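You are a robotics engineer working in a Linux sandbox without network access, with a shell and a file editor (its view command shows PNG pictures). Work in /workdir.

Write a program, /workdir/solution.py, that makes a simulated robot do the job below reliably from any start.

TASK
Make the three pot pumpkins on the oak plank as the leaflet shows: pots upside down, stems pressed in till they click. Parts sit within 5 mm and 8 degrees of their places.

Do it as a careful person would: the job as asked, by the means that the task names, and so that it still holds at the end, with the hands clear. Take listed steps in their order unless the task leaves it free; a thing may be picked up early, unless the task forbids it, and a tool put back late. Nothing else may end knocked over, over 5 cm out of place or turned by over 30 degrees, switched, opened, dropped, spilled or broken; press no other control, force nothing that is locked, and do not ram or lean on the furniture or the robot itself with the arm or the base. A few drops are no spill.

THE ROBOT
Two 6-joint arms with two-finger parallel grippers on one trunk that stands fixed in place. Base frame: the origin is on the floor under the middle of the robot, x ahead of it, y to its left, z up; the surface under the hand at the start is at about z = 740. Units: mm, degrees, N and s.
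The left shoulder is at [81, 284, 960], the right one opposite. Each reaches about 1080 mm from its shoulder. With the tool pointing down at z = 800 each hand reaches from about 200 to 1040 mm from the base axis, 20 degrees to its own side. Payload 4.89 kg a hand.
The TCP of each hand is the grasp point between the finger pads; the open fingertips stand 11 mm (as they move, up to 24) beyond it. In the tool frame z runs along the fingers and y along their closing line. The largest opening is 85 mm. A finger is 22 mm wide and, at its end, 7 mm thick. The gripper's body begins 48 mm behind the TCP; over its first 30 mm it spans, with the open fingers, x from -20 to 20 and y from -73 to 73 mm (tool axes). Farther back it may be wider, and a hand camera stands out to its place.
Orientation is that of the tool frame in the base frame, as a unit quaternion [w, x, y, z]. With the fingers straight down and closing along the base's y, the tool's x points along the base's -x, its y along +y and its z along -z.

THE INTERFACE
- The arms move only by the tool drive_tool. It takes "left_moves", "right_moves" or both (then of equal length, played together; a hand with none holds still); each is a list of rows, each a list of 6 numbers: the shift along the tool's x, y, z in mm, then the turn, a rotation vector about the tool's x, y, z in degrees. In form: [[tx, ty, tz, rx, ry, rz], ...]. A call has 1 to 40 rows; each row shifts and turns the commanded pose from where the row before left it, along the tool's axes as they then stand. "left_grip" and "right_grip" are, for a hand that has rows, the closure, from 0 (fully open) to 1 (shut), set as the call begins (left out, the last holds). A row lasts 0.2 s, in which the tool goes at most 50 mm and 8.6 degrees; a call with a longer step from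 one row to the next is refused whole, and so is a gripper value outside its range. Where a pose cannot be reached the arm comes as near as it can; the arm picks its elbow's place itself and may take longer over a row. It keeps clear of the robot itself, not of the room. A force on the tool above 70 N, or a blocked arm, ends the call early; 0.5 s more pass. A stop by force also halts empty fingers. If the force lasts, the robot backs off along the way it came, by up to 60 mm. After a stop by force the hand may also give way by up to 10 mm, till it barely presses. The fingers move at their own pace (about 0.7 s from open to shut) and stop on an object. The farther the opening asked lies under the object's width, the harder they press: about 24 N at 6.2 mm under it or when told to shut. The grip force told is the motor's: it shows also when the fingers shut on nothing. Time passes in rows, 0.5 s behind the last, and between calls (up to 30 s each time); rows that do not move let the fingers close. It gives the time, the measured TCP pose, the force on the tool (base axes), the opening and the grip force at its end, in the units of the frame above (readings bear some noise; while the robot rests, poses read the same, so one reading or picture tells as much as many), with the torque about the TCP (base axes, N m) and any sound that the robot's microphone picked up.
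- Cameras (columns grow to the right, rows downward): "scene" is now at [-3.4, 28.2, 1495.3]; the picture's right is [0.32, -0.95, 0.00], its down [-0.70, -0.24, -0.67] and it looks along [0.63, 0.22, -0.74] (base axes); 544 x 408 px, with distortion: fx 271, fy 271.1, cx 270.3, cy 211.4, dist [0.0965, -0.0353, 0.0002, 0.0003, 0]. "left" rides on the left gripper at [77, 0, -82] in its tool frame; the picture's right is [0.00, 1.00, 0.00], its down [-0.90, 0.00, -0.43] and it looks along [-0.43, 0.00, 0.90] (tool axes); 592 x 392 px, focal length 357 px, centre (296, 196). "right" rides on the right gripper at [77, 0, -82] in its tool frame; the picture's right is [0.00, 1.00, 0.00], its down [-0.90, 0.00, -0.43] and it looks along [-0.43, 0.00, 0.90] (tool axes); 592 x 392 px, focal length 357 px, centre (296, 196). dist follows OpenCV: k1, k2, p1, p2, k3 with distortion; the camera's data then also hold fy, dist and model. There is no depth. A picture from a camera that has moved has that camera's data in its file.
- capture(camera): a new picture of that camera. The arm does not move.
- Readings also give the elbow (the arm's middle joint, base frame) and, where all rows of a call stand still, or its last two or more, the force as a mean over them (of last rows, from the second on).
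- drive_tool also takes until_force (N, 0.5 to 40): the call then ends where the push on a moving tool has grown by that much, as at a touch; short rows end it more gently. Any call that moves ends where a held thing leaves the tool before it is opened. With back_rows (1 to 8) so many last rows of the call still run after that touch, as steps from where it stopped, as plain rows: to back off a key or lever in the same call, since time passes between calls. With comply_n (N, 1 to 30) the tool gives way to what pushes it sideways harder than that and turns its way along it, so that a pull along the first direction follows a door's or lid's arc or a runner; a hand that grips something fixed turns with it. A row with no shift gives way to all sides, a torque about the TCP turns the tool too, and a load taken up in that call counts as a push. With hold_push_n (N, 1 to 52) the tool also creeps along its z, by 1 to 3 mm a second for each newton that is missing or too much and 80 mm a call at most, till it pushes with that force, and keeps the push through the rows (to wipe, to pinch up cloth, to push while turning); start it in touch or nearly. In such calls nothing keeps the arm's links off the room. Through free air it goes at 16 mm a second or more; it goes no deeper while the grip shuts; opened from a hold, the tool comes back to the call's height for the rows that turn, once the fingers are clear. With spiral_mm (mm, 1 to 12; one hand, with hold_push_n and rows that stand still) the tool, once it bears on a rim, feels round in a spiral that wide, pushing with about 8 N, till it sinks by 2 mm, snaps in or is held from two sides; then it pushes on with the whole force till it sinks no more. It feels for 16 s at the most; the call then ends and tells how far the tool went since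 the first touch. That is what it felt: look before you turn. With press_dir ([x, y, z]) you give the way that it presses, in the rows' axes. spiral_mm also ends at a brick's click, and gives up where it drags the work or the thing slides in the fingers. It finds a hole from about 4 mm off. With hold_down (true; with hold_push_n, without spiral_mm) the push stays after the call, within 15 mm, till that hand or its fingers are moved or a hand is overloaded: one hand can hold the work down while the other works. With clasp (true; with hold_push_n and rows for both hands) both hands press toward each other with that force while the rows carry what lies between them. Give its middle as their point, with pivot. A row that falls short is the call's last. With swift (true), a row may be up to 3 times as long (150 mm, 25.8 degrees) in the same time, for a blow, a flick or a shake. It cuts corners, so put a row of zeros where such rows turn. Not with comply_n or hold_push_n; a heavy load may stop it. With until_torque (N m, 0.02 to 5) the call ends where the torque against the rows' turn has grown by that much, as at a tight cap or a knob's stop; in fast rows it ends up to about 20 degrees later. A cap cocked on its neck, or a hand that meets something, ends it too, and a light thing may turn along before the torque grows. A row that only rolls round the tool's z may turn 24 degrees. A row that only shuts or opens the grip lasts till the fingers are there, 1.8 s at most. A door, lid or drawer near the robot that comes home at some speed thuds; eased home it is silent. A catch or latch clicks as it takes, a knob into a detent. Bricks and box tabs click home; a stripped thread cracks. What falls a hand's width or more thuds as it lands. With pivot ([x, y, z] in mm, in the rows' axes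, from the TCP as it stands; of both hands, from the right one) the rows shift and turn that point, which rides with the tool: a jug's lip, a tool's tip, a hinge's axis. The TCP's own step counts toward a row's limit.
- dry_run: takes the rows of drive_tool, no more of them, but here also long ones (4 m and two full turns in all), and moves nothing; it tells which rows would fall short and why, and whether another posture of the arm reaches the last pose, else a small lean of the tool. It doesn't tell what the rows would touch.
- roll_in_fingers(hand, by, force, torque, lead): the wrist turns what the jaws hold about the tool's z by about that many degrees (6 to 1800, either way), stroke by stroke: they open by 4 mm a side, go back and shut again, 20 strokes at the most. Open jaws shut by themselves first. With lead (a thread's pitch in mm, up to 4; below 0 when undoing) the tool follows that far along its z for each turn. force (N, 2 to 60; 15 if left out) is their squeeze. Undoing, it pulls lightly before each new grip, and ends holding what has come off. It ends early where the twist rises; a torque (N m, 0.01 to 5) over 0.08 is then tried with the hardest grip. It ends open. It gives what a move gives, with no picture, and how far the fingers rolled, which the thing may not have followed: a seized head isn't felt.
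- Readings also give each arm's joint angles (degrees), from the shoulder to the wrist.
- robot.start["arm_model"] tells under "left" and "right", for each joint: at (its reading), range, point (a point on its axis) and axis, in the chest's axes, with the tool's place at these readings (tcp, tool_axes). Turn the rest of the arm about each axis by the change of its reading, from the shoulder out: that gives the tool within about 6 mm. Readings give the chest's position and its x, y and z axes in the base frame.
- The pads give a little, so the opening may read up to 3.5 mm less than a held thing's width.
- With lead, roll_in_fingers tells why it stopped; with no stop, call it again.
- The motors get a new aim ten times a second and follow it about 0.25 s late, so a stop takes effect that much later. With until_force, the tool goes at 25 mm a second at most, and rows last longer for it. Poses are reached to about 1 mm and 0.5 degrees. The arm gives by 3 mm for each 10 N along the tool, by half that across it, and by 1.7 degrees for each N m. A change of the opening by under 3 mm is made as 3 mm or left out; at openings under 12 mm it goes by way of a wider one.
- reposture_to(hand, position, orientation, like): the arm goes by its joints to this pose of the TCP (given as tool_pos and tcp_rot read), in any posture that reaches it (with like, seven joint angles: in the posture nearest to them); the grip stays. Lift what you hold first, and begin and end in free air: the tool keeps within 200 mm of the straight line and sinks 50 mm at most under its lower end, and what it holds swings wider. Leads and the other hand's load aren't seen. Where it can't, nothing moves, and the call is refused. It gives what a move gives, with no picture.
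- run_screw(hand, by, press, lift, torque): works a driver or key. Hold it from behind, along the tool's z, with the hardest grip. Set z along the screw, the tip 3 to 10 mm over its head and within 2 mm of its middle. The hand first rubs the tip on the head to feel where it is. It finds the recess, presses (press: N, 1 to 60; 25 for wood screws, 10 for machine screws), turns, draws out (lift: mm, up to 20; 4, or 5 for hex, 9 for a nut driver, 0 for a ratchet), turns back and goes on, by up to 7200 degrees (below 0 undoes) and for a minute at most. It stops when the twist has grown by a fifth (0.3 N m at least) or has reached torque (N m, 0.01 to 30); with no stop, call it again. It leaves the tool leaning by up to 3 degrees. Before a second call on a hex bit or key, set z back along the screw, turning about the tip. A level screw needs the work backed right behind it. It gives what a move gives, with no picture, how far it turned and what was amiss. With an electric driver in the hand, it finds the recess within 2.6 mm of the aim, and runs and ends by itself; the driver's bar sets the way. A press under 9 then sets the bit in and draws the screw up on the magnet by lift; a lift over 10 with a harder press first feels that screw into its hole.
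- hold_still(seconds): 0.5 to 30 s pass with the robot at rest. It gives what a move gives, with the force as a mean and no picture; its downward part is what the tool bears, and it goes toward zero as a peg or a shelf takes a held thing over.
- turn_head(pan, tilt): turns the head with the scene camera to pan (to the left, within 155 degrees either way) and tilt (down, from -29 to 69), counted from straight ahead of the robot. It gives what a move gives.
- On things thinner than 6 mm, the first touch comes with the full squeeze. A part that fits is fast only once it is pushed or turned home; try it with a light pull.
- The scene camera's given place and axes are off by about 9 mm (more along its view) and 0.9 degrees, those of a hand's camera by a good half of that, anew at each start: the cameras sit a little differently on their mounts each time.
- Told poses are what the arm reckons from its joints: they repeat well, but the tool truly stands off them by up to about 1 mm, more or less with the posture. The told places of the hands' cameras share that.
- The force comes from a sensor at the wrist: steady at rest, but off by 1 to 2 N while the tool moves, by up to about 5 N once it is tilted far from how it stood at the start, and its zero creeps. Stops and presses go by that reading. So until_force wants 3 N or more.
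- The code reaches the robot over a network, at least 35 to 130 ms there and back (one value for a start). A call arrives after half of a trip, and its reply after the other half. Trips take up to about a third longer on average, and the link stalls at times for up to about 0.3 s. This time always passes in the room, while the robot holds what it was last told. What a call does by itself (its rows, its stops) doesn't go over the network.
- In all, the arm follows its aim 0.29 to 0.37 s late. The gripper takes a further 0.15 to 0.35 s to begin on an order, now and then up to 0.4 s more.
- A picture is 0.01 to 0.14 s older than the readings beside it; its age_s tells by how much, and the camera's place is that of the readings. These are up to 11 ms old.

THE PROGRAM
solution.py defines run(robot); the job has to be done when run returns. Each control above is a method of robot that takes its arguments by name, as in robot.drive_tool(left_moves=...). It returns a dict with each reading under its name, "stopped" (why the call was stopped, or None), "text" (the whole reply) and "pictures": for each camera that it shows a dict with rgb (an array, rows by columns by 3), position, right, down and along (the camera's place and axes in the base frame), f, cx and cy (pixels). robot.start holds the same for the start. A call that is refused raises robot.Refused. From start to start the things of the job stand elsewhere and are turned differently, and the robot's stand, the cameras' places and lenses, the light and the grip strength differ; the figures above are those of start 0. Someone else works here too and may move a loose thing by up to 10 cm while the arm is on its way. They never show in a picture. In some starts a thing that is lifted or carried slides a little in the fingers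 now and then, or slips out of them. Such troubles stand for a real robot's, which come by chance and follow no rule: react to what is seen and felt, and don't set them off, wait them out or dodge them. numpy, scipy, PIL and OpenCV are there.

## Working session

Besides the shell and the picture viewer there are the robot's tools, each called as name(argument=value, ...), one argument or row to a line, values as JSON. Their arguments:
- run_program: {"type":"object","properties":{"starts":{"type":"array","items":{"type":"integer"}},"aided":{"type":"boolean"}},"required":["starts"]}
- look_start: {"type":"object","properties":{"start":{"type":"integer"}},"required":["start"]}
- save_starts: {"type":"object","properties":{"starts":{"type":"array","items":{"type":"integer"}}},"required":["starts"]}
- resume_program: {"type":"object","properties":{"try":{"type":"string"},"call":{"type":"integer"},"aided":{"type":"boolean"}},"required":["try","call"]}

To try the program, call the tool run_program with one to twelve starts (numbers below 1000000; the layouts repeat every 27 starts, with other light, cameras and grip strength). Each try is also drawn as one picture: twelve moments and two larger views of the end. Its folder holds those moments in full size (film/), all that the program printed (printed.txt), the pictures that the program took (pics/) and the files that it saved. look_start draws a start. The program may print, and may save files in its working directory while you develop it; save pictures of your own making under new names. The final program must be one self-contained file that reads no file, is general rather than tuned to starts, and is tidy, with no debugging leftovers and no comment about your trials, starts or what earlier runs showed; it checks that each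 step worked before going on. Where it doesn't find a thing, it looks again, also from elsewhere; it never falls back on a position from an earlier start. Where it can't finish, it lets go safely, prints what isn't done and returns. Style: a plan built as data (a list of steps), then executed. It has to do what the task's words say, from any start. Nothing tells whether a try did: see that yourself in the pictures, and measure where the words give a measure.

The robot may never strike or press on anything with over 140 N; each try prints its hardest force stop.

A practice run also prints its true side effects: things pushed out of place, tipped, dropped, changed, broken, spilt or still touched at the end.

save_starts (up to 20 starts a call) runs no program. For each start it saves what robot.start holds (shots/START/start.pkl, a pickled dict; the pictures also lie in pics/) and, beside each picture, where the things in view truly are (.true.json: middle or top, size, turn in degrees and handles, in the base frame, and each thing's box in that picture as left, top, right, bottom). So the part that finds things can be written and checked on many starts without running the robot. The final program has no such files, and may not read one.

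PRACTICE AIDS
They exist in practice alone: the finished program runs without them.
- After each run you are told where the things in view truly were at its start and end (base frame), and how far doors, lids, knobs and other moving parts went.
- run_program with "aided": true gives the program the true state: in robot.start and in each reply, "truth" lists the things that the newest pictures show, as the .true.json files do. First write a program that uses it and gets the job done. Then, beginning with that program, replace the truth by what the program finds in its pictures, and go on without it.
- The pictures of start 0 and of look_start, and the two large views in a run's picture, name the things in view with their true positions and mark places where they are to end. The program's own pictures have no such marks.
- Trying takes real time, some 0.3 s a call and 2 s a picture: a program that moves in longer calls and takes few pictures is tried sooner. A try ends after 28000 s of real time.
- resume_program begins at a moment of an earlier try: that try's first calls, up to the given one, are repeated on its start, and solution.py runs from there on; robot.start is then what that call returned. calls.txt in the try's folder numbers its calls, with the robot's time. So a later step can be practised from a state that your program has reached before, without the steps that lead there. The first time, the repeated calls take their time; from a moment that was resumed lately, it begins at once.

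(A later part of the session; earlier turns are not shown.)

```bash
cd /workdir && wc -l solution.py && cmp solution.py /tmp/final_v1.py && echo same && ls runs | tail -20
```

```text
1791 solution.py
same
018_start79
018_start80
018_start81
018_start82
018_start83
018_start84
018_start85
018_start86
019_start87
019_start88
019_start89
019_start90
019_start91
019_start92
019_start93
019_start94
019_start95
019_start96
019_start97
019_start98
```

run_program(
  starts=[99,100,101,102,103,104,105,106,107,108,109,110],
)

```text
start 99: the program ran to its end; ended at 1235 s after 490 calls; force stops 0; side effects: none; picture: runs/023_start99/film.png
truly, at the start (base frame, mm): oak display plank middle [948.0, 180.0, 752.0], turned -90.0 degrees; large pumpkin pot middle [765.0, 498.0, 790.0], turned -89.0 degrees; burlap collar middle [721.0, 77.0, 761.0], turned -89.0 degrees; green maple leaf middle [818.0, 78.0, 766.0], turned -89.0 degrees; middle pumpkin pot middle [766.0, 388.0, 784.0], turned -89.0 degrees; burlap collar middle [722.0, -13.0, 761.0], turned -89.0 degrees; yellow maple leaf middle [819.0, -12.0, 766.0], turned -89.0 degrees; little pumpkin pot middle [766.0, 291.0, 778.0], turned -89.0 degrees; burlap collar middle [723.0, -103.0, 761.0], turned -89.0 degrees; red maple leaf middle [820.0, -102.0, 766.0], turned -89.0 degrees; birch twig stem middle [651.0, -206.0, 749.0], turned -161.0 degrees; cork stem middle [899.0, -58.0, 751.0], turned -42.0 degrees; green knob stem middle [834.0, -287.0, 752.0], turned 101.0 degrees; pumpkin parts board middle [768.0, 163.0, 755.0], turned -89.0 degrees
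truly, at the end (base frame, mm): oak display plank middle [948.0, 180.0, 752.0], turned -90.0 degrees; large pumpkin pot middle [948.0, 278.0, 799.0], turned -79.0 degrees; burlap collar middle [948.0, 277.0, 844.0], turned 89.0 degrees; green maple leaf middle [935.0, 285.0, 851.0], turned 60.0 degrees; middle pumpkin pot middle [948.0, 168.0, 793.0], turned -57.0 degrees; burlap collar middle [949.0, 167.0, 832.0], turned -91.0 degrees; yellow maple leaf middle [936.0, 163.0, 839.0], turned 110.0 degrees; little pumpkin pot middle [948.0, 70.0, 787.0], turned -90.0 degrees; burlap collar middle [948.0, 70.0, 820.0], turned -92.0 degrees; red maple leaf middle [933.0, 73.0, 827.0], turned 77.0 degrees; birch twig stem middle [948.0, 277.0, 863.0], turned -90.0 degrees; cork stem middle [948.0, 168.0, 848.0], turned 137.0 degrees; green knob stem middle [948.0, 70.0, 834.0], turned -2.0 degrees
truly, parts that move: glue gun trigger turns from 0 (shut) to 18 (open) degrees: -0 at the start, -0 to -0 on the way, -0 at the end
The three pumpkins are made.

start 100: the program ran to its end; ended at 1210 s after 492 calls; force stops 0; side effects: none; picture: runs/023_start100/film.png
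truly, at the start (base frame, mm): oak display plank middle [948.0, 180.0, 752.0], turned -90.0 degrees; large pumpkin pot middle [767.0, 521.0, 790.0], turned -89.0 degrees; burlap collar middle [728.0, 101.0, 761.0], turned -89.0 degrees; green maple leaf middle [824.0, 102.0, 766.0], turned -89.0 degrees; middle pumpkin pot middle [769.0, 411.0, 784.0], turned -89.0 degrees; burlap collar middle [729.0, 11.0, 761.0], turned -89.0 degrees; yellow maple leaf middle [826.0, 12.0, 766.0], turned -89.0 degrees; little pumpkin pot middle [771.0, 314.0, 778.0], turned -89.0 degrees; burlap collar middle [731.0, -79.0, 761.0], turned -89.0 degrees; red maple leaf middle [827.0, -78.0, 766.0], turned -89.0 degrees; birch twig stem middle [655.0, 83.0, 749.0], turned -14.0 degrees; cork stem middle [645.0, -19.0, 751.0], turned -128.0 degrees; green knob stem middle [695.0, -236.0, 752.0], turned -27.0 degrees; pumpkin parts board middle [773.0, 186.0, 755.0], turned -89.0 degrees
truly, at the end (base frame, mm): oak display plank middle [948.0, 180.0, 752.0], turned -90.0 degrees; large pumpkin pot middle [945.0, 277.0, 799.0], turned -75.0 degrees; burlap collar middle [946.0, 277.0, 844.0], turned 86.0 degrees; green maple leaf middle [932.0, 285.0, 851.0], turned 60.0 degrees; middle pumpkin pot middle [946.0, 168.0, 793.0], turned -110.0 degrees; yellow maple leaf middle [931.0, 162.0, 839.0], turned 109.0 degrees; little pumpkin pot middle [948.0, 71.0, 787.0], turned -92.0 degrees; burlap collar middle [948.0, 71.0, 820.0], turned -95.0 degrees; red maple leaf middle [934.0, 74.0, 827.0], turned 75.0 degrees; birch twig stem middle [945.0, 276.0, 863.0], turned -91.0 degrees; cork stem middle [946.0, 168.0, 848.0], turned -43.0 degrees; green knob stem middle [948.0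, 71.0, 834.0], turned 76.0 degrees
truly, parts that move: glue gun trigger turns from 0 (shut) to 18 (open) degrees: -0 at the start, -0 to -0 on the way, -0 at the end
The three pumpkins are made.

start 101: the program ran to its end; ended at 1293 s after 504 calls; force stops 0; side effects: none; picture: runs/023_start101/film.png
truly, at the start (base frame, mm): oak display plank middle [848.0, 230.0, 752.0], turned -90.0 degrees; large pumpkin pot middle [675.0, 565.0, 790.0], turned -90.0 degrees; burlap collar middle [628.0, 145.0, 761.0], turned -90.0 degrees; green maple leaf middle [724.0, 145.0, 766.0], turned -90.0 degrees; middle pumpkin pot middle [675.0, 455.0, 784.0], turned -90.0 degrees; burlap collar middle [628.0, 55.0, 761.0], turned -90.0 degrees; yellow maple leaf middle [724.0, 55.0, 766.0], turned -90.0 degrees; little pumpkin pot middle [675.0, 358.0, 778.0], turned -90.0 degrees; burlap collar middle [628.0, -35.0, 761.0], turned -90.0 degrees; red maple leaf middle [724.0, -35.0, 766.0], turned -90.0 degrees; birch twig stem middle [563.0, -51.0, 749.0], turned 11.0 degrees; cork stem middle [806.0, -126.0, 751.0], turned 160.0 degrees; green knob stem middle [567.0, -105.0, 752.0], turned 154.0 degrees; pumpkin parts board middle [675.0, 230.0, 755.0], turned -90.0 degrees; cabinet handle middle [855.0, 525.0, 758.0], turned -78.0 degrees
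truly, at the end (base frame, mm): oak display plank middle [848.0, 230.0, 752.0], turned -90.0 degrees; large pumpkin pot middle [850.0, 327.0, 799.0], turned 163.0 degrees; burlap collar middle [850.0, 327.0, 844.0], turned 91.0 degrees; green maple leaf middle [838.0, 334.0, 851.0], turned 61.0 degrees; middle pumpkin pot middle [849.0, 217.0, 793.0], turned -112.0 degrees; burlap collar middle [849.0, 217.0, 832.0], turned 89.0 degrees; yellow maple leaf middle [834.0, 213.0, 839.0], turned 110.0 degrees; little pumpkin pot middle [849.0, 122.0, 787.0], turned -76.0 degrees; burlap collar middle [849.0, 122.0, 820.0], turned 90.0 degrees; red maple leaf middle [833.0, 126.0, 827.0], turned 75.0 degrees; birch twig stem middle [849.0, 326.0, 863.0], turned -91.0 degrees; cork stem middle [849.0, 217.0, 848.0], turned 21.0 degrees; green knob stem middle [849.0, 122.0, 834.0], turned -180.0 degrees
truly, parts that move: glue gun trigger turns from 0 (shut) to 18 (open) degrees: -0 at the start, -0 to -0 on the way, -0 at the end
The three pumpkins are made.

start 102: the program ran to its end; ended at 1175 s after 472 calls; force stops 0; side effects: none; picture: runs/023_start102/film.png
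truly, at the start (base frame, mm): oak display plank middle [794.0, 186.0, 752.0], turned -91.0 degrees; large pumpkin pot middle [608.0, 492.0, 790.0], turned -90.0 degrees; burlap collar middle [559.0, 72.0, 761.0], turned -90.0 degrees; green maple leaf middle [656.0, 72.0, 766.0], turned -90.0 degrees; middle pumpkin pot middle [608.0, 382.0, 784.0], turned -90.0 degrees; burlap collar middle [559.0, -18.0, 761.0], turned -90.0 degrees; yellow maple leaf middle [655.0, -18.0, 766.0], turned -90.0 degrees; little pumpkin pot middle [607.0, 285.0, 778.0], turned -90.0 degrees; burlap collar middle [558.0, -108.0, 761.0], turned -90.0 degrees; red maple leaf middle [655.0, -108.0, 766.0], turned -90.0 degrees; birch twig stem middle [759.0, -93.0, 750.0], turned 113.0 degrees; cork stem middle [724.0, -174.0, 753.0], turned -76.0 degrees; green knob stem middle [513.0, -244.0, 755.0], turned 50.0 degrees; burlap square middle [817.0, -102.0, 741.0], its own corners [[755.0, -52.0, 740.0], [770.0, -161.0, 740.0], [878.0, -150.0, 741.0], [864.0, -42.0, 741.0]], 100% lying open; pumpkin parts board middle [607.0, 157.0, 755.0], turned -90.0 degrees; cabinet handle middle [805.0, 475.0, 758.0], turned -78.0 degrees
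truly, at the end (base frame, mm): oak display plank middle [794.0, 185.0, 752.0], turned -91.0 degrees; large pumpkin pot middle [795.0, 283.0, 799.0], turned 147.0 degrees; burlap collar middle [795.0, 283.0, 844.0], turned 87.0 degrees; green maple leaf middle [782.0, 290.0, 851.0], turned 60.0 degrees; middle pumpkin pot middle [794.0, 171.0, 793.0], turned -90.0 degrees; burlap collar middle [794.0, 171.0, 832.0], turned -89.0 degrees; yellow maple leaf middle [782.0, 166.0, 839.0], turned 111.0 degrees; little pumpkin pot middle [794.0, 77.0, 787.0], turned -128.0 degrees; burlap collar middle [795.0, 76.0, 820.0], turned -93.0 degrees; red maple leaf middle [781.0, 80.0, 827.0], turned 73.0 degrees; birch twig stem middle [795.0, 281.0, 863.0], turned -92.0 degrees; cork stem middle [794.0, 171.0, 848.0], turned 86.0 degrees; green knob stem middle [794.0, 77.0, 834.0], turned 157.0 degrees
truly, parts that move: glue gun trigger turns from 0 (shut) to 18 (open) degrees: -0 at the start, -0 to -0 on the way, -0 at the end
The three pumpkins are made.

start 103: the program ran to its end; ended at 1354 s after 533 calls; force stops 0; side effects: none; picture: runs/023_start103/film.png
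truly, at the start (base frame, mm): oak display plank middle [891.0, 285.0, 752.0], turned 88.0 degrees; large pumpkin pot middle [722.0, 561.0, 790.0], turned -90.0 degrees; burlap collar middle [672.0, 141.0, 761.0], turned -90.0 degrees; green maple leaf middle [769.0, 141.0, 766.0], turned -90.0 degrees; middle pumpkin pot middle [721.0, 451.0, 784.0], turned -90.0 degrees; burlap collar middle [672.0, 51.0, 761.0], turned -90.0 degrees; yellow maple leaf middle [768.0, 51.0, 766.0], turned -90.0 degrees; little pumpkin pot middle [720.0, 354.0, 778.0], turned -90.0 degrees; burlap collar middle [671.0, -39.0, 761.0], turned -90.0 degrees; red maple leaf middle [768.0, -39.0, 766.0], turned -90.0 degrees; birch twig stem middle [837.0, -68.0, 749.0], turned -9.0 degrees; cork stem middle [607.0, 53.0, 753.0], turned 62.0 degrees; green knob stem middle [724.0, -186.0, 755.0], turned -2.0 degrees; pumpkin parts board middle [720.0, 226.0, 755.0], turned -90.0 degrees; cabinet handle middle [905.0, 525.0, 758.0], turned -78.0 degrees; cabinet knob middle [1015.0, 490.0, 756.0], turned -90.0 degrees
truly, at the end (base frame, mm): oak display plank middle [891.0, 285.0, 752.0], turned 88.0 degrees; large pumpkin pot middle [886.0, 187.0, 799.0], turned -87.0 degrees; burlap collar middle [885.0, 187.0, 844.0], turned 87.0 degrees; green maple leaf middle [897.0, 180.0, 851.0], turned -122.0 degrees; middle pumpkin pot middle [891.0, 297.0, 793.0], turned -147.0 degrees; burlap collar middle [892.0, 298.0, 832.0], turned 86.0 degrees; yellow maple leaf middle [905.0, 302.0, 839.0], turned -73.0 degrees; little pumpkin pot middle [894.0, 394.0, 787.0], turned 109.0 degrees; burlap collar middle [894.0, 394.0, 820.0], turned -92.0 degrees; red maple leaf middle [908.0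, 390.0, 827.0], turned -107.0 degrees; birch twig stem middle [886.0, 189.0, 863.0], turned 87.0 degrees; cork stem middle [891.0, 297.0, 848.0], turned -18.0 degrees; green knob stem middle [894.0, 394.0, 834.0], turned -158.0 degrees
The three pumpkins are made.

start 104: the program ran to its end; ended at 1206 s after 472 calls; force stops 0; side effects: none; picture: runs/023_start104/film.png
truly, at the start (base frame, mm): oak display plank middle [798.0, 130.0, 752.0], turned -90.0 degrees; large pumpkin pot middle [618.0, 462.0, 790.0], turned -90.0 degrees; burlap collar middle [568.0, 42.0, 761.0], turned -90.0 degrees; green maple leaf middle [664.0, 41.0, 766.0], turned -90.0 degrees; middle pumpkin pot middle [617.0, 352.0, 784.0], turned -90.0 degrees; burlap collar middle [567.0, -48.0, 761.0], turned -90.0 degrees; yellow maple leaf middle [663.0, -49.0, 766.0], turned -90.0 degrees; little pumpkin pot middle [616.0, 255.0, 778.0], turned -90.0 degrees; burlap collar middle [566.0, -138.0, 761.0], turned -90.0 degrees; red maple leaf middle [663.0, -139.0, 766.0], turned -90.0 degrees; birch twig stem middle [528.0, -285.0, 749.0], turned 91.0 degrees; cork stem middle [731.0, -232.0, 753.0], turned -93.0 degrees; green knob stem middle [734.0, -77.0, 752.0], turned 57.0 degrees; burlap square middle [817.0, -152.0, 741.0], its own corners [[755.0, -102.0, 740.0], [770.0, -211.0, 740.0], [878.0, -200.0, 741.0], [864.0, -92.0, 741.0]], 100% lying open; pumpkin parts board middle [615.0, 127.0, 755.0], turned -90.0 degrees; cabinet handle middle [805.0, 425.0, 758.0], turned -78.0 degrees
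truly, at the end (base frame, mm): oak display plank middle [798.0, 130.0, 752.0], turned -90.0 degrees; large pumpkin pot middle [798.0, 227.0, 799.0], turned 121.0 degrees; burlap collar middle [799.0, 227.0, 844.0], turned 87.0 degrees; green maple leaf middle [784.0, 235.0, 851.0], turned 60.0 degrees; middle pumpkin pot middle [798.0, 117.0, 793.0], turned -103.0 degrees; yellow maple leaf middle [784.0, 112.0, 839.0], turned 111.0 degrees; little pumpkin pot middle [800.0, 22.0, 787.0], turned -83.0 degrees; burlap collar middle [801.0, 21.0, 820.0], turned -90.0 degrees; red maple leaf middle [787.0, 26.0, 827.0], turned 77.0 degrees; birch twig stem middle [798.0, 226.0, 863.0], turned -91.0 degrees; cork stem middle [798.0, 117.0, 848.0], turned 67.0 degrees; green knob stem middle [800.0, 22.0, 834.0], turned 83.0 degrees
truly, parts that move: glue gun trigger turns from 0 (shut) to 18 (open) degrees: -0 at the start, -0 to -0 on the way, -0 at the end
The three pumpkins are made.

start 105: the program ran to its end; ended at 1302 s after 505 calls; force stops 0; side effects: none; picture: runs/023_start105/film.png
truly, at the start (base frame, mm): oak display plank middle [898.0, 230.0, 752.0], turned -90.0 degrees; large pumpkin pot middle [725.0, 565.0, 790.0], turned -90.0 degrees; burlap collar middle [678.0, 145.0, 761.0], turned -90.0 degrees; green maple leaf middle [774.0, 145.0, 766.0], turned -90.0 degrees; middle pumpkin pot middle [725.0, 455.0, 784.0], turned -90.0 degrees; burlap collar middle [678.0, 55.0, 761.0], turned -90.0 degrees; yellow maple leaf middle [774.0, 55.0, 766.0], turned -90.0 degrees; little pumpkin pot middle [725.0, 358.0, 778.0], turned -90.0 degrees; burlap collar middle [678.0, -35.0, 761.0], turned -90.0 degrees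; red maple leaf middle [774.0, -35.0, 766.0], turned -90.0 degrees; birch twig stem middle [772.0, -189.0, 749.0], turned 127.0 degrees; cork stem middle [860.0, -53.0, 751.0], turned -24.0 degrees; green knob stem middle [827.0, -131.0, 755.0], turned 102.0 degrees; pumpkin parts board middle [725.0, 230.0, 755.0], turned -90.0 degrees; burlap square middle [917.0, -52.0, 741.0], its own corners [[855.0, -2.0, 740.0], [870.0, -111.0, 740.0], [978.0, -100.0, 741.0], [964.0, 8.0, 741.0]], 100% lying open
truly, at the end (base frame, mm): oak display plank middle [898.0, 230.0, 752.0], turned -90.0 degrees; large pumpkin pot middle [898.0, 328.0, 799.0], turned -86.0 degrees; green maple leaf middle [885.0, 335.0, 851.0], turned 60.0 degrees; middle pumpkin pot middle [895.0, 218.0, 793.0], turned -51.0 degrees; burlap collar middle [895.0, 217.0, 832.0], turned -90.0 degrees; yellow maple leaf middle [880.0, 212.0, 839.0], turned 110.0 degrees; little pumpkin pot middle [898.0, 123.0, 787.0], turned -33.0 degrees; burlap collar middle [898.0, 123.0, 820.0], turned -90.0 degrees; red maple leaf middle [883.0, 127.0, 827.0], turned 76.0 degrees; birch twig stem middle [898.0, 326.0, 863.0], turned -90.0 degrees; cork stem middle [895.0, 218.0, 848.0], turned 152.0 degrees; green knob stem middle [898.0, 123.0, 834.0], turned 145.0 degrees
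truly, parts that move: glue gun switch slides from 0 (shut) to 12 (open) mm: 0 at the start, 0 to 0 on the way, 0 at the end
The three pumpkins are made.

start 106: the program ran to its end; ended at 1320 s after 532 calls; force stops 0; side effects: none; picture: runs/023_start106/film.png
truly, at the start (base frame, mm): oak display plank middle [798.0, 130.0, 752.0], turned -90.0 degrees; large pumpkin pot middle [625.0, 465.0, 790.0], turned -90.0 degrees; burlap collar middle [578.0, 45.0, 761.0], turned -90.0 degrees; green maple leaf middle [674.0, 45.0, 766.0], turned -90.0 degrees; middle pumpkin pot middle [625.0, 355.0, 784.0], turned -90.0 degrees; burlap collar middle [578.0, -45.0, 761.0], turned -90.0 degrees; yellow maple leaf middle [674.0, -45.0, 766.0], turned -90.0 degrees; little pumpkin pot middle [625.0, 258.0, 778.0], turned -90.0 degrees; burlap collar middle [578.0, -135.0, 761.0], turned -90.0 degrees; red maple leaf middle [674.0, -135.0, 766.0], turned -90.0 degrees; birch twig stem middle [718.0, -238.0, 758.0], turned -54.0 degrees; cork stem middle [506.0, -172.0, 753.0], turned -128.0 degrees; green knob stem middle [679.0, -307.0, 752.0], turned -109.0 degrees; pumpkin parts board middle [625.0, 130.0, 755.0], turned -90.0 degrees; cabinet handle middle [805.0, 425.0, 758.0], turned -78.0 degrees; pot pumpkin leaflet middle [952.0, 145.0, 860.0], turned -90.0 degrees
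truly, at the end (base frame, mm): oak display plank middle [798.0, 130.0, 752.0], turned -90.0 degrees; large pumpkin pot middle [797.0, 227.0, 799.0], turned -85.0 degrees; burlap collar middle [798.0, 228.0, 844.0], turned -92.0 degrees; green maple leaf middle [784.0, 234.0, 851.0], turned 60.0 degrees; middle pumpkin pot middle [799.0, 117.0, 793.0], turned -90.0 degrees; burlap collar middle [799.0, 118.0, 832.0], turned -90.0 degrees; yellow maple leaf middle [785.0, 112.0, 839.0], turned 110.0 degrees; little pumpkin pot middle [799.0, 22.0, 787.0], turned -87.0 degrees; red maple leaf middle [785.0, 26.0, 827.0], turned 75.0 degrees; birch twig stem middle [797.0, 226.0, 863.0], turned -91.0 degrees; cork stem middle [799.0, 117.0, 848.0], turned -49.0 degrees; green knob stem middle [799.0, 22.0, 834.0], turned -119.0 degrees
truly, parts that move: glue gun trigger turns from 0 (shut) to 18 (open) degrees: -0 at the start, -0 to -0 on the way, -0 at the end
The three pumpkins are made.

start 107: the program ran to its end; ended at 1476 s after 593 calls; force stops 0; side effects: none; picture: runs/023_start107/film.png
truly, at the start (base frame, mm): oak display plank middle [998.0, 180.0, 752.0], turned -90.0 degrees; large pumpkin pot middle [831.0, 522.0, 790.0], turned -90.0 degrees; burlap collar middle [784.0, 102.0, 761.0], turned -90.0 degrees; green maple leaf middle [880.0, 102.0, 766.0], turned -90.0 degrees; middle pumpkin pot middle [831.0, 412.0, 784.0], turned -90.0 degrees; burlap collar middle [783.0, 12.0, 761.0], turned -90.0 degrees; yellow maple leaf middle [880.0, 12.0, 766.0], turned -90.0 degrees; little pumpkin pot middle [831.0, 315.0, 778.0], turned -90.0 degrees; burlap collar middle [783.0, -78.0, 761.0], turned -90.0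 degrees; red maple leaf middle [880.0, -78.0, 766.0], turned -90.0 degrees; birch twig stem middle [705.0, -101.0, 749.0], turned -119.0 degrees; cork stem middle [827.0, -252.0, 751.0], turned 88.0 degrees; green knob stem middle [907.0, -234.0, 752.0], turned -131.0 degrees; pumpkin parts board middle [831.0, 187.0, 755.0], turned -90.0 degrees
truly, at the end (base frame, mm): oak display plank middle [998.0, 180.0, 752.0], turned -90.0 degrees; large pumpkin pot middle [997.0, 278.0, 799.0], turned -99.0 degrees; burlap collar middle [998.0, 278.0, 844.0], turned -90.0 degrees; green maple leaf middle [985.0, 285.0, 851.0], turned 60.0 degrees; middle pumpkin pot middle [998.0, 169.0, 793.0], turned -77.0 degrees; burlap collar middle [998.0, 169.0, 832.0], turned -90.0 degrees; yellow maple leaf middle [985.0, 164.0, 839.0], turned 110.0 degrees; little pumpkin pot middle [998.0, 72.0, 787.0], turned -130.0 degrees; burlap collar middle [999.0, 72.0, 820.0], turned -89.0 degrees; red maple leaf middle [984.0, 75.0, 827.0], turned 75.0 degrees; birch twig stem middle [997.0, 277.0, 863.0], turned -90.0 degrees; cork stem middle [998.0, 169.0, 848.0], turned 124.0 degrees; green knob stem middle [998.0, 72.0, 834.0], turned -176.0 degrees
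truly, parts that move: glue gun trigger turns from 0 (shut) to 18 (open) degrees: -0 at the start, -0 to -0 on the way, -0 at the end
The three pumpkins are made.

start 108: the program ran to its end; ended at 1163 s after 468 calls; force stops 0; side effects: none; picture: runs/023_start108/film.png
truly, at the start (base frame, mm): oak display plank middle [848.0, 180.0, 752.0], turned -90.0 degrees; large pumpkin pot middle [674.0, 566.0, 790.0], turned -90.0 degrees; burlap collar middle [625.0, 146.0, 761.0], turned -90.0 degrees; green maple leaf middle [721.0, 146.0, 766.0], turned -90.0 degrees; middle pumpkin pot middle [673.0, 456.0, 784.0], turned -90.0 degrees; burlap collar middle [625.0, 56.0, 761.0], turned -90.0 degrees; yellow maple leaf middle [721.0, 56.0, 766.0], turned -90.0 degrees; little pumpkin pot middle [673.0, 359.0, 778.0], turned -90.0 degrees; burlap collar middle [624.0, -34.0, 761.0], turned -90.0 degrees; red maple leaf middle [721.0, -34.0, 766.0], turned -90.0 degrees; birch twig stem middle [629.0, -156.0, 758.0], turned 60.0 degrees; cork stem middle [788.0, -131.0, 751.0], turned -157.0 degrees; green knob stem middle [782.0, -67.0, 752.0], turned -84.0 degrees; pumpkin parts board middle [672.0, 231.0, 755.0], turned -90.0 degrees
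truly, at the end (base frame, mm): oak display plank middle [848.0, 180.0, 752.0], turned -90.0 degrees; large pumpkin pot middle [848.0, 277.0, 799.0], turned -170.0 degrees; burlap collar middle [847.0, 278.0, 844.0], turned 89.0 degrees; green maple leaf middle [836.0, 284.0, 851.0], turned 60.0 degrees; middle pumpkin pot middle [849.0, 168.0, 793.0], turned -88.0 degrees; burlap collar middle [849.0, 168.0, 832.0], turned -90.0 degrees; yellow maple leaf middle [835.0, 162.0, 839.0], turned 110.0 degrees; little pumpkin pot middle [849.0, 73.0, 787.0], turned -71.0 degrees; burlap collar middle [849.0, 73.0, 820.0], turned -91.0 degrees; red maple leaf middle [834.0, 77.0, 827.0], turned 75.0 degrees; birch twig stem middle [848.0, 276.0, 863.0], turned -90.0 degrees; cork stem middle [849.0, 168.0, 848.0], turned 0.0 degrees; green knob stem middle [849.0, 73.0, 834.0], turned 158.0 degrees
truly, parts that move: glue gun switch slides from 0 (shut) to 12 (open) mm: 0 at the start, 0 to 0 on the way, 0 at the end; glue gun trigger turns from 0 (shut) to 18 (open) degrees: -0 at the start, -0 to -0 on the way, -0 at the end
The three pumpkins are made.

start 109: the program ran to its end; ended at 1421 s after 575 calls; force stops 0; side effects: none; picture: runs/023_start109/film.png
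truly, at the start (base frame, mm): oak display plank middle [998.0, 230.0, 752.0], turned -90.0 degrees; large pumpkin pot middle [830.0, 572.0, 790.0], turned -90.0 degrees; burlap collar middle [779.0, 153.0, 761.0], turned -90.0 degrees; green maple leaf middle [876.0, 152.0, 766.0], turned -90.0 degrees; middle pumpkin pot middle [829.0, 462.0, 784.0], turned -90.0 degrees; burlap collar middle [778.0, 63.0, 761.0], turned -90.0 degrees; yellow maple leaf middle [875.0, 62.0, 766.0], turned -90.0 degrees; little pumpkin pot middle [828.0, 366.0, 778.0], turned -90.0 degrees; burlap collar middle [778.0, -27.0, 761.0], turned -90.0 degrees; red maple leaf middle [874.0, -28.0, 766.0], turned -90.0 degrees; birch twig stem middle [907.0, -89.0, 758.0], turned -153.0 degrees; cork stem middle [762.0, -224.0, 751.0], turned -112.0 degrees; green knob stem middle [843.0, -237.0, 752.0], turned -104.0 degrees; pumpkin parts board middle [827.0, 238.0, 755.0], turned -90.0 degrees
truly, at the end (base frame, mm): oak display plank middle [998.0, 230.0, 752.0], turned -90.0 degrees; large pumpkin pot middle [997.0, 328.0, 799.0], turned -88.0 degrees; burlap collar middle [996.0, 327.0, 844.0], turned 85.0 degrees; green maple leaf middle [984.0, 334.0, 851.0], turned 58.0 degrees; middle pumpkin pot middle [996.0, 217.0, 793.0], turned -112.0 degrees; burlap collar middle [997.0, 218.0, 832.0], turned -93.0 degrees; yellow maple leaf middle [983.0, 213.0, 839.0], turned 110.0 degrees; little pumpkin pot middle [1000.0, 123.0, 787.0], turned -80.0 degrees; burlap collar middle [1001.0, 123.0, 820.0], turned -90.0 degrees; red maple leaf middle [988.0, 127.0, 827.0], turned 76.0 degrees; birch twig stem middle [997.0, 327.0, 863.0], turned -102.0 degrees; cork stem middle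 [996.0, 217.0, 848.0], turned 120.0 degrees; green knob stem middle [1000.0, 123.0, 834.0], turned -123.0 degrees
truly, parts that move: glue gun trigger turns from 0 (shut) to 18 (open) degrees: -0 at the start, -0 to -0 on the way, -0 at the end
Stopped: the birch stem did not come to sit in its place.
Not done: birch stem.

start 110: the program ran to its end; ended at 1280 s after 495 calls; force stops 0; side effects: none; picture: runs/023_start110/film.png
truly, at the start (base frame, mm): oak display plank middle [798.0, 180.0, 752.0], turned -90.0 degrees; large pumpkin pot middle [609.0, 526.0, 790.0], turned -89.0 degrees; burlap collar middle [571.0, 105.0, 761.0], turned -89.0 degrees; green maple leaf middle [668.0, 107.0, 766.0], turned -89.0 degrees; middle pumpkin pot middle [611.0, 416.0, 784.0], turned -89.0 degrees; burlap collar middle [573.0, 15.0, 761.0], turned -89.0 degrees; yellow maple leaf middle [670.0, 17.0, 766.0], turned -89.0 degrees; little pumpkin pot middle [613.0, 319.0, 778.0], turned -89.0 degrees; burlap collar middle [575.0, -75.0, 761.0], turned -89.0 degrees; red maple leaf middle [672.0, -73.0, 766.0], turned -89.0 degrees; birch twig stem middle [513.0, -222.0, 749.0], turned 91.0 degrees; cork stem middle [607.0, -247.0, 751.0], turned 108.0 degrees; green knob stem middle [702.0, -284.0, 752.0], turned -129.0 degrees; pumpkin parts board middle [616.0, 191.0, 755.0], turned -89.0 degrees; burlap square middle [817.0, -102.0, 741.0], its own corners [[755.0, -52.0, 740.0], [770.0, -161.0, 740.0], [878.0, -150.0, 741.0], [864.0, -42.0, 741.0]], 100% lying open
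truly, at the end (base frame, mm): oak display plank middle [798.0, 180.0, 752.0], turned -90.0 degrees; large pumpkin pot middle [798.0, 278.0, 799.0], turned 149.0 degrees; burlap collar middle [798.0, 278.0, 844.0], turned -92.0 degrees; green maple leaf middle [785.0, 285.0, 851.0], turned 60.0 degrees; middle pumpkin pot middle [797.0, 167.0, 793.0], turned -85.0 degrees; burlap collar middle [797.0, 168.0, 832.0], turned -93.0 degrees; yellow maple leaf middle [782.0, 161.0, 839.0], turned 109.0 degrees; little pumpkin pot middle [799.0, 72.0, 787.0], turned -122.0 degrees; burlap collar middle [798.0, 72.0, 820.0], turned 89.0 degrees; red maple leaf middle [784.0, 77.0, 827.0], turned 74.0 degrees; birch twig stem middle [798.0, 276.0, 863.0], turned -90.0 degrees; cork stem middle [797.0, 167.0, 848.0], turned 163.0 degrees; green knob stem middle [799.0, 72.0, 834.0], turned -110.0 degrees
truly, parts that move: glue gun trigger turns from 0 (shut) to 18 (open) degrees: -0 at the start, -0 to -0 on the way, -0 at the end
The three pumpkins are made.
```

View /workdir/runs/023_start109/film.png

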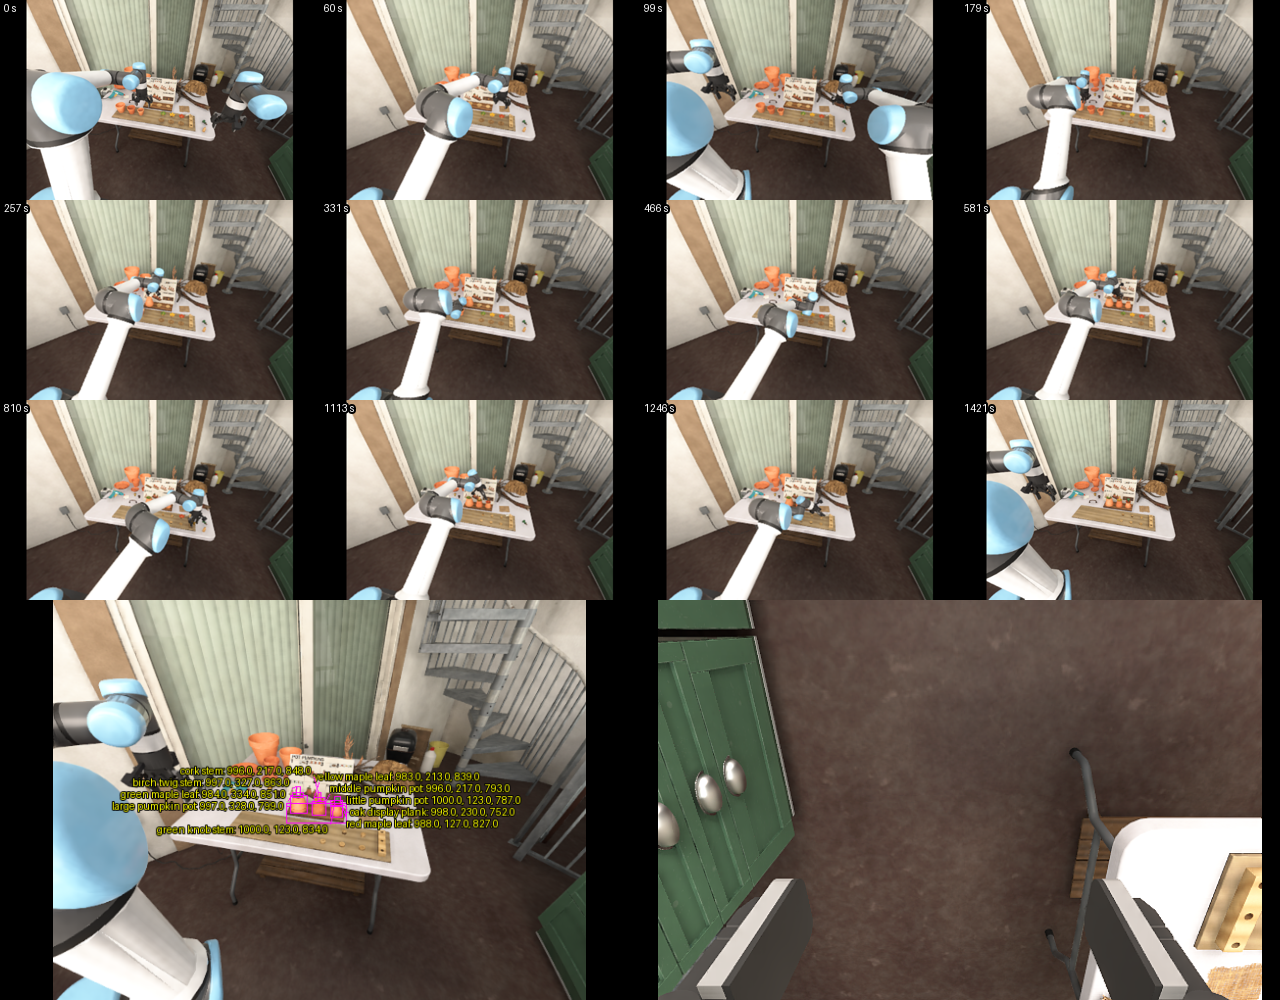

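```bash
cd /workdir && cat runs/023_start109/printed.txt && wc -l runs/023_start109/calls.txt && sed -n 330,575p runs/023_start109/calls.txt | cut -c1-170 | head -250
```

```text
Stopped: the birch stem did not come to sit in its place.
Not done: birch stem.
575 runs/023_start109/calls.txt
330 841.7 s drive_tool
331 843.6 s drive_tool
332 843.7 s capture
333 847.9 s drive_tool
334 849.8 s drive_tool
335 849.9 s capture
336 850.9 s drive_tool
337 854.2 s drive_tool
338 855.5 s drive_tool
339 857.6 s drive_tool
340 861.5 s drive_tool
341 861.6 s capture
342 865.6 s drive_tool
343 865.7 s capture
344 869.8 s drive_tool
345 869.9 s capture
346 873.5 s drive_tool
347 873.6 s capture
348 877.2 s drive_tool
349 877.3 s capture
350 880.4 s drive_tool
351 880.5 s capture
352 886.2 s drive_tool
353 892.1 s drive_tool
354 892.2 s capture
355 893.8 s drive_tool
356 894.7 s drive_tool
357 898.2 s drive_tool
358 900.1 s drive_tool
359 901.8 s drive_tool
360 901.9 s capture
361 911.6 s drive_tool
362 912.9 s drive_tool
363 913.0 s capture
364 914.1 s drive_tool
365 917.4 s drive_tool
366 918.7 s drive_tool
367 920.8 s drive_tool
368 922.7 s drive_tool
369 922.8 s capture
370 927.0 s drive_tool
371 927.1 s capture
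372 932.1 s drive_tool
373 936.7 s drive_tool
374 936.8 s capture
375 938.3 s drive_tool
376 939.2 s drive_tool
377 942.8 s drive_tool
378 944.8 s drive_tool
379 946.5 s drive_tool
380 946.6 s capture
381 950.2 s drive_tool
382 952.1 s drive_tool
383 952.2 s capture
384 955.0 s drive_tool
385 955.1 s capture
386 956.2 s drive_tool
387 959.5 s drive_tool
388 960.8 s drive_tool
389 962.9 s drive_tool
390 965.1 s drive_tool
391 965.2 s capture
392 968.8 s drive_tool
393 968.9 s capture
394 972.2 s drive_tool
395 972.3 s capture
396 975.9 s drive_tool
397 976.0 s capture
398 980.2 s drive_tool
399 980.3 s capture
400 984.3 s drive_tool
401 984.4 s capture
402 990.9 s drive_tool
403 991.0 s capture
404 995.5 s drive_tool
405 995.5 s capture
406 998.3 s drive_tool
407 998.4 s capture
408 1002.8 s drive_tool
409 1002.9 s capture
410 1025.8 s drive_tool
411 1025.9 s capture
412 1029.9 s drive_tool
413 1030.0 s capture
414 1034.4 s drive_tool
415 1034.5 s capture
416 1038.5 s drive_tool
417 1038.6 s capture
418 1042.9 s drive_tool
419 1046.4 s drive_tool
420 1046.5 s capture
421 1050.7 s drive_tool
422 1050.8 s capture
423 1057.1 s drive_tool
424 1062.5 s drive_tool
425 1062.6 s capture
426 1064.1 s drive_tool
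427 1065.0 s drive_tool
428 1068.5 s drive_tool
429 1069.8 s drive_tool
430 1071.7 s drive_tool
431 1071.8 s capture
432 1080.7 s drive_tool
433 1082.6 s drive_tool
434 1082.7 s capture
435 1083.8 s drive_tool
436 1088.5 s drive_tool
437 1089.8 s drive_tool
438 1091.1 s drive_tool
439 1092.4 s drive_tool
440 1093.7 s drive_tool
441 1095.0 s drive_tool
442 1096.5 s drive_tool
443 1097.8 s drive_tool
444 1099.9 s drive_tool
445 1104.5 s drive_tool
446 1104.6 s capture
447 1108.5 s drive_tool
448 1108.6 s capture
449 1113.0 s drive_tool
450 1113.1 s capture
451 1116.7 s drive_tool
452 1116.8 s capture
453 1120.8 s drive_tool
454 1120.9 s capture
455 1124.5 s drive_tool
456 1124.5 s capture
457 1129.1 s drive_tool
458 1130.4 s drive_tool
459 1134.1 s drive_tool
460 1134.2 s capture
461 1138.4 s drive_tool
462 1138.5 s capture
463 1148.1 s drive_tool
464 1148.2 s capture
465 1149.8 s drive_tool
466 1150.7 s drive_tool
467 1154.2 s drive_tool
468 1156.3 s drive_tool
469 1158.2 s drive_tool
470 1158.3 s capture
471 1164.6 s drive_tool
472 1166.5 s drive_tool
473 1166.6 s capture
474 1167.7 s drive_tool
475 1172.6 s drive_tool
476 1173.9 s drive_tool
477 1175.2 s drive_tool
478 1176.5 s drive_tool
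479 1177.8 s drive_tool
480 1179.1 s drive_tool
481 1180.4 s drive_tool
482 1182.5 s drive_tool
483 1184.3 s drive_tool
484 1184.4 s capture
485 1189.8 s drive_tool
486 1189.9 s capture
487 1195.5 s drive_tool
488 1199.0 s drive_tool
489 1199.1 s capture
490 1202.7 s drive_tool
491 1202.8 s capture
492 1207.0 s drive_tool
493 1207.1 s capture
494 1211.1 s drive_tool
495 1211.2 s capture
496 1217.7 s drive_tool
497 1217.8 s capture
498 1222.2 s drive_tool
499 1222.3 s capture
500 1225.1 s drive_tool
501 1225.2 s capture
502 1229.8 s drive_tool
503 1229.8 s capture
504 1245.8 s drive_tool
505 1245.9 s capture
506 1247.5 s drive_tool
507 1248.4 s drive_tool
508 1251.9 s drive_tool
509 1253.2 s drive_tool
510 1254.9 s drive_tool
511 1255.0 s capture
512 1267.7 s drive_tool
513 1268.8 s drive_tool
514 1268.9 s capture
515 1270.0 s drive_tool
516 1275.0 s drive_tool
517 1276.3 s drive_tool
518 1278.4 s drive_tool
519 1280.7 s drive_tool
520 1280.8 s capture
521 1284.4 s drive_tool
522 1284.5 s capture
523 1288.1 s drive_tool
524 1288.2 s capture
525 1291.7 s drive_tool
526 1291.8 s capture
527 1312.8 s drive_tool
528 1313.9 s drive_tool
529 1314.0 s capture
530 1315.6 s drive_tool
531 1316.5 s drive_tool
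532 1320.0 s drive_tool
533 1321.7 s drive_tool
534 1323.6 s drive_tool
535 1323.7 s capture
536 1335.7 s drive_tool
537 1339.0 s drive_tool
538 1340.9 s drive_tool
539 1341.0 s capture
540 1346.3 s drive_tool
541 1346.4 s capture
542 1347.5 s drive_tool
543 1349.6 s drive_tool
544 1350.7 s drive_tool
545 1351.6 s drive_tool
546 1353.5 s drive_tool
547 1354.7 s drive_tool
548 1355.6 s drive_tool
549 1359.3 s drive_tool
550 1360.8 s drive_tool
551 1361.7 s drive_tool
552 1363.9 s drive_tool
553 1365.0 s drive_tool
554 1365.9 s drive_tool
555 1368.2 s drive_tool
556 1369.3 s drive_tool
557 1370.2 s drive_tool
558 1375.0 s drive_tool
559 1376.3 s drive_tool
560 1377.6 s drive_tool
561 1378.9 s drive_tool
562 1380.2 s drive_tool
563 1381.5 s drive_tool
564 1383.0 s drive_tool
565 1384.3 s drive_tool
566 1386.4 s drive_tool
567 1394.9 s drive_tool
568 1395.0 s capture
569 1399.0 s drive_tool
570 1399.1 s capture
571 1402.6 s drive_tool
572 1402.7 s capture
573 1406.7 s drive_tool
574 1406.8 s capture
575 1420.9 s drive_tool
```

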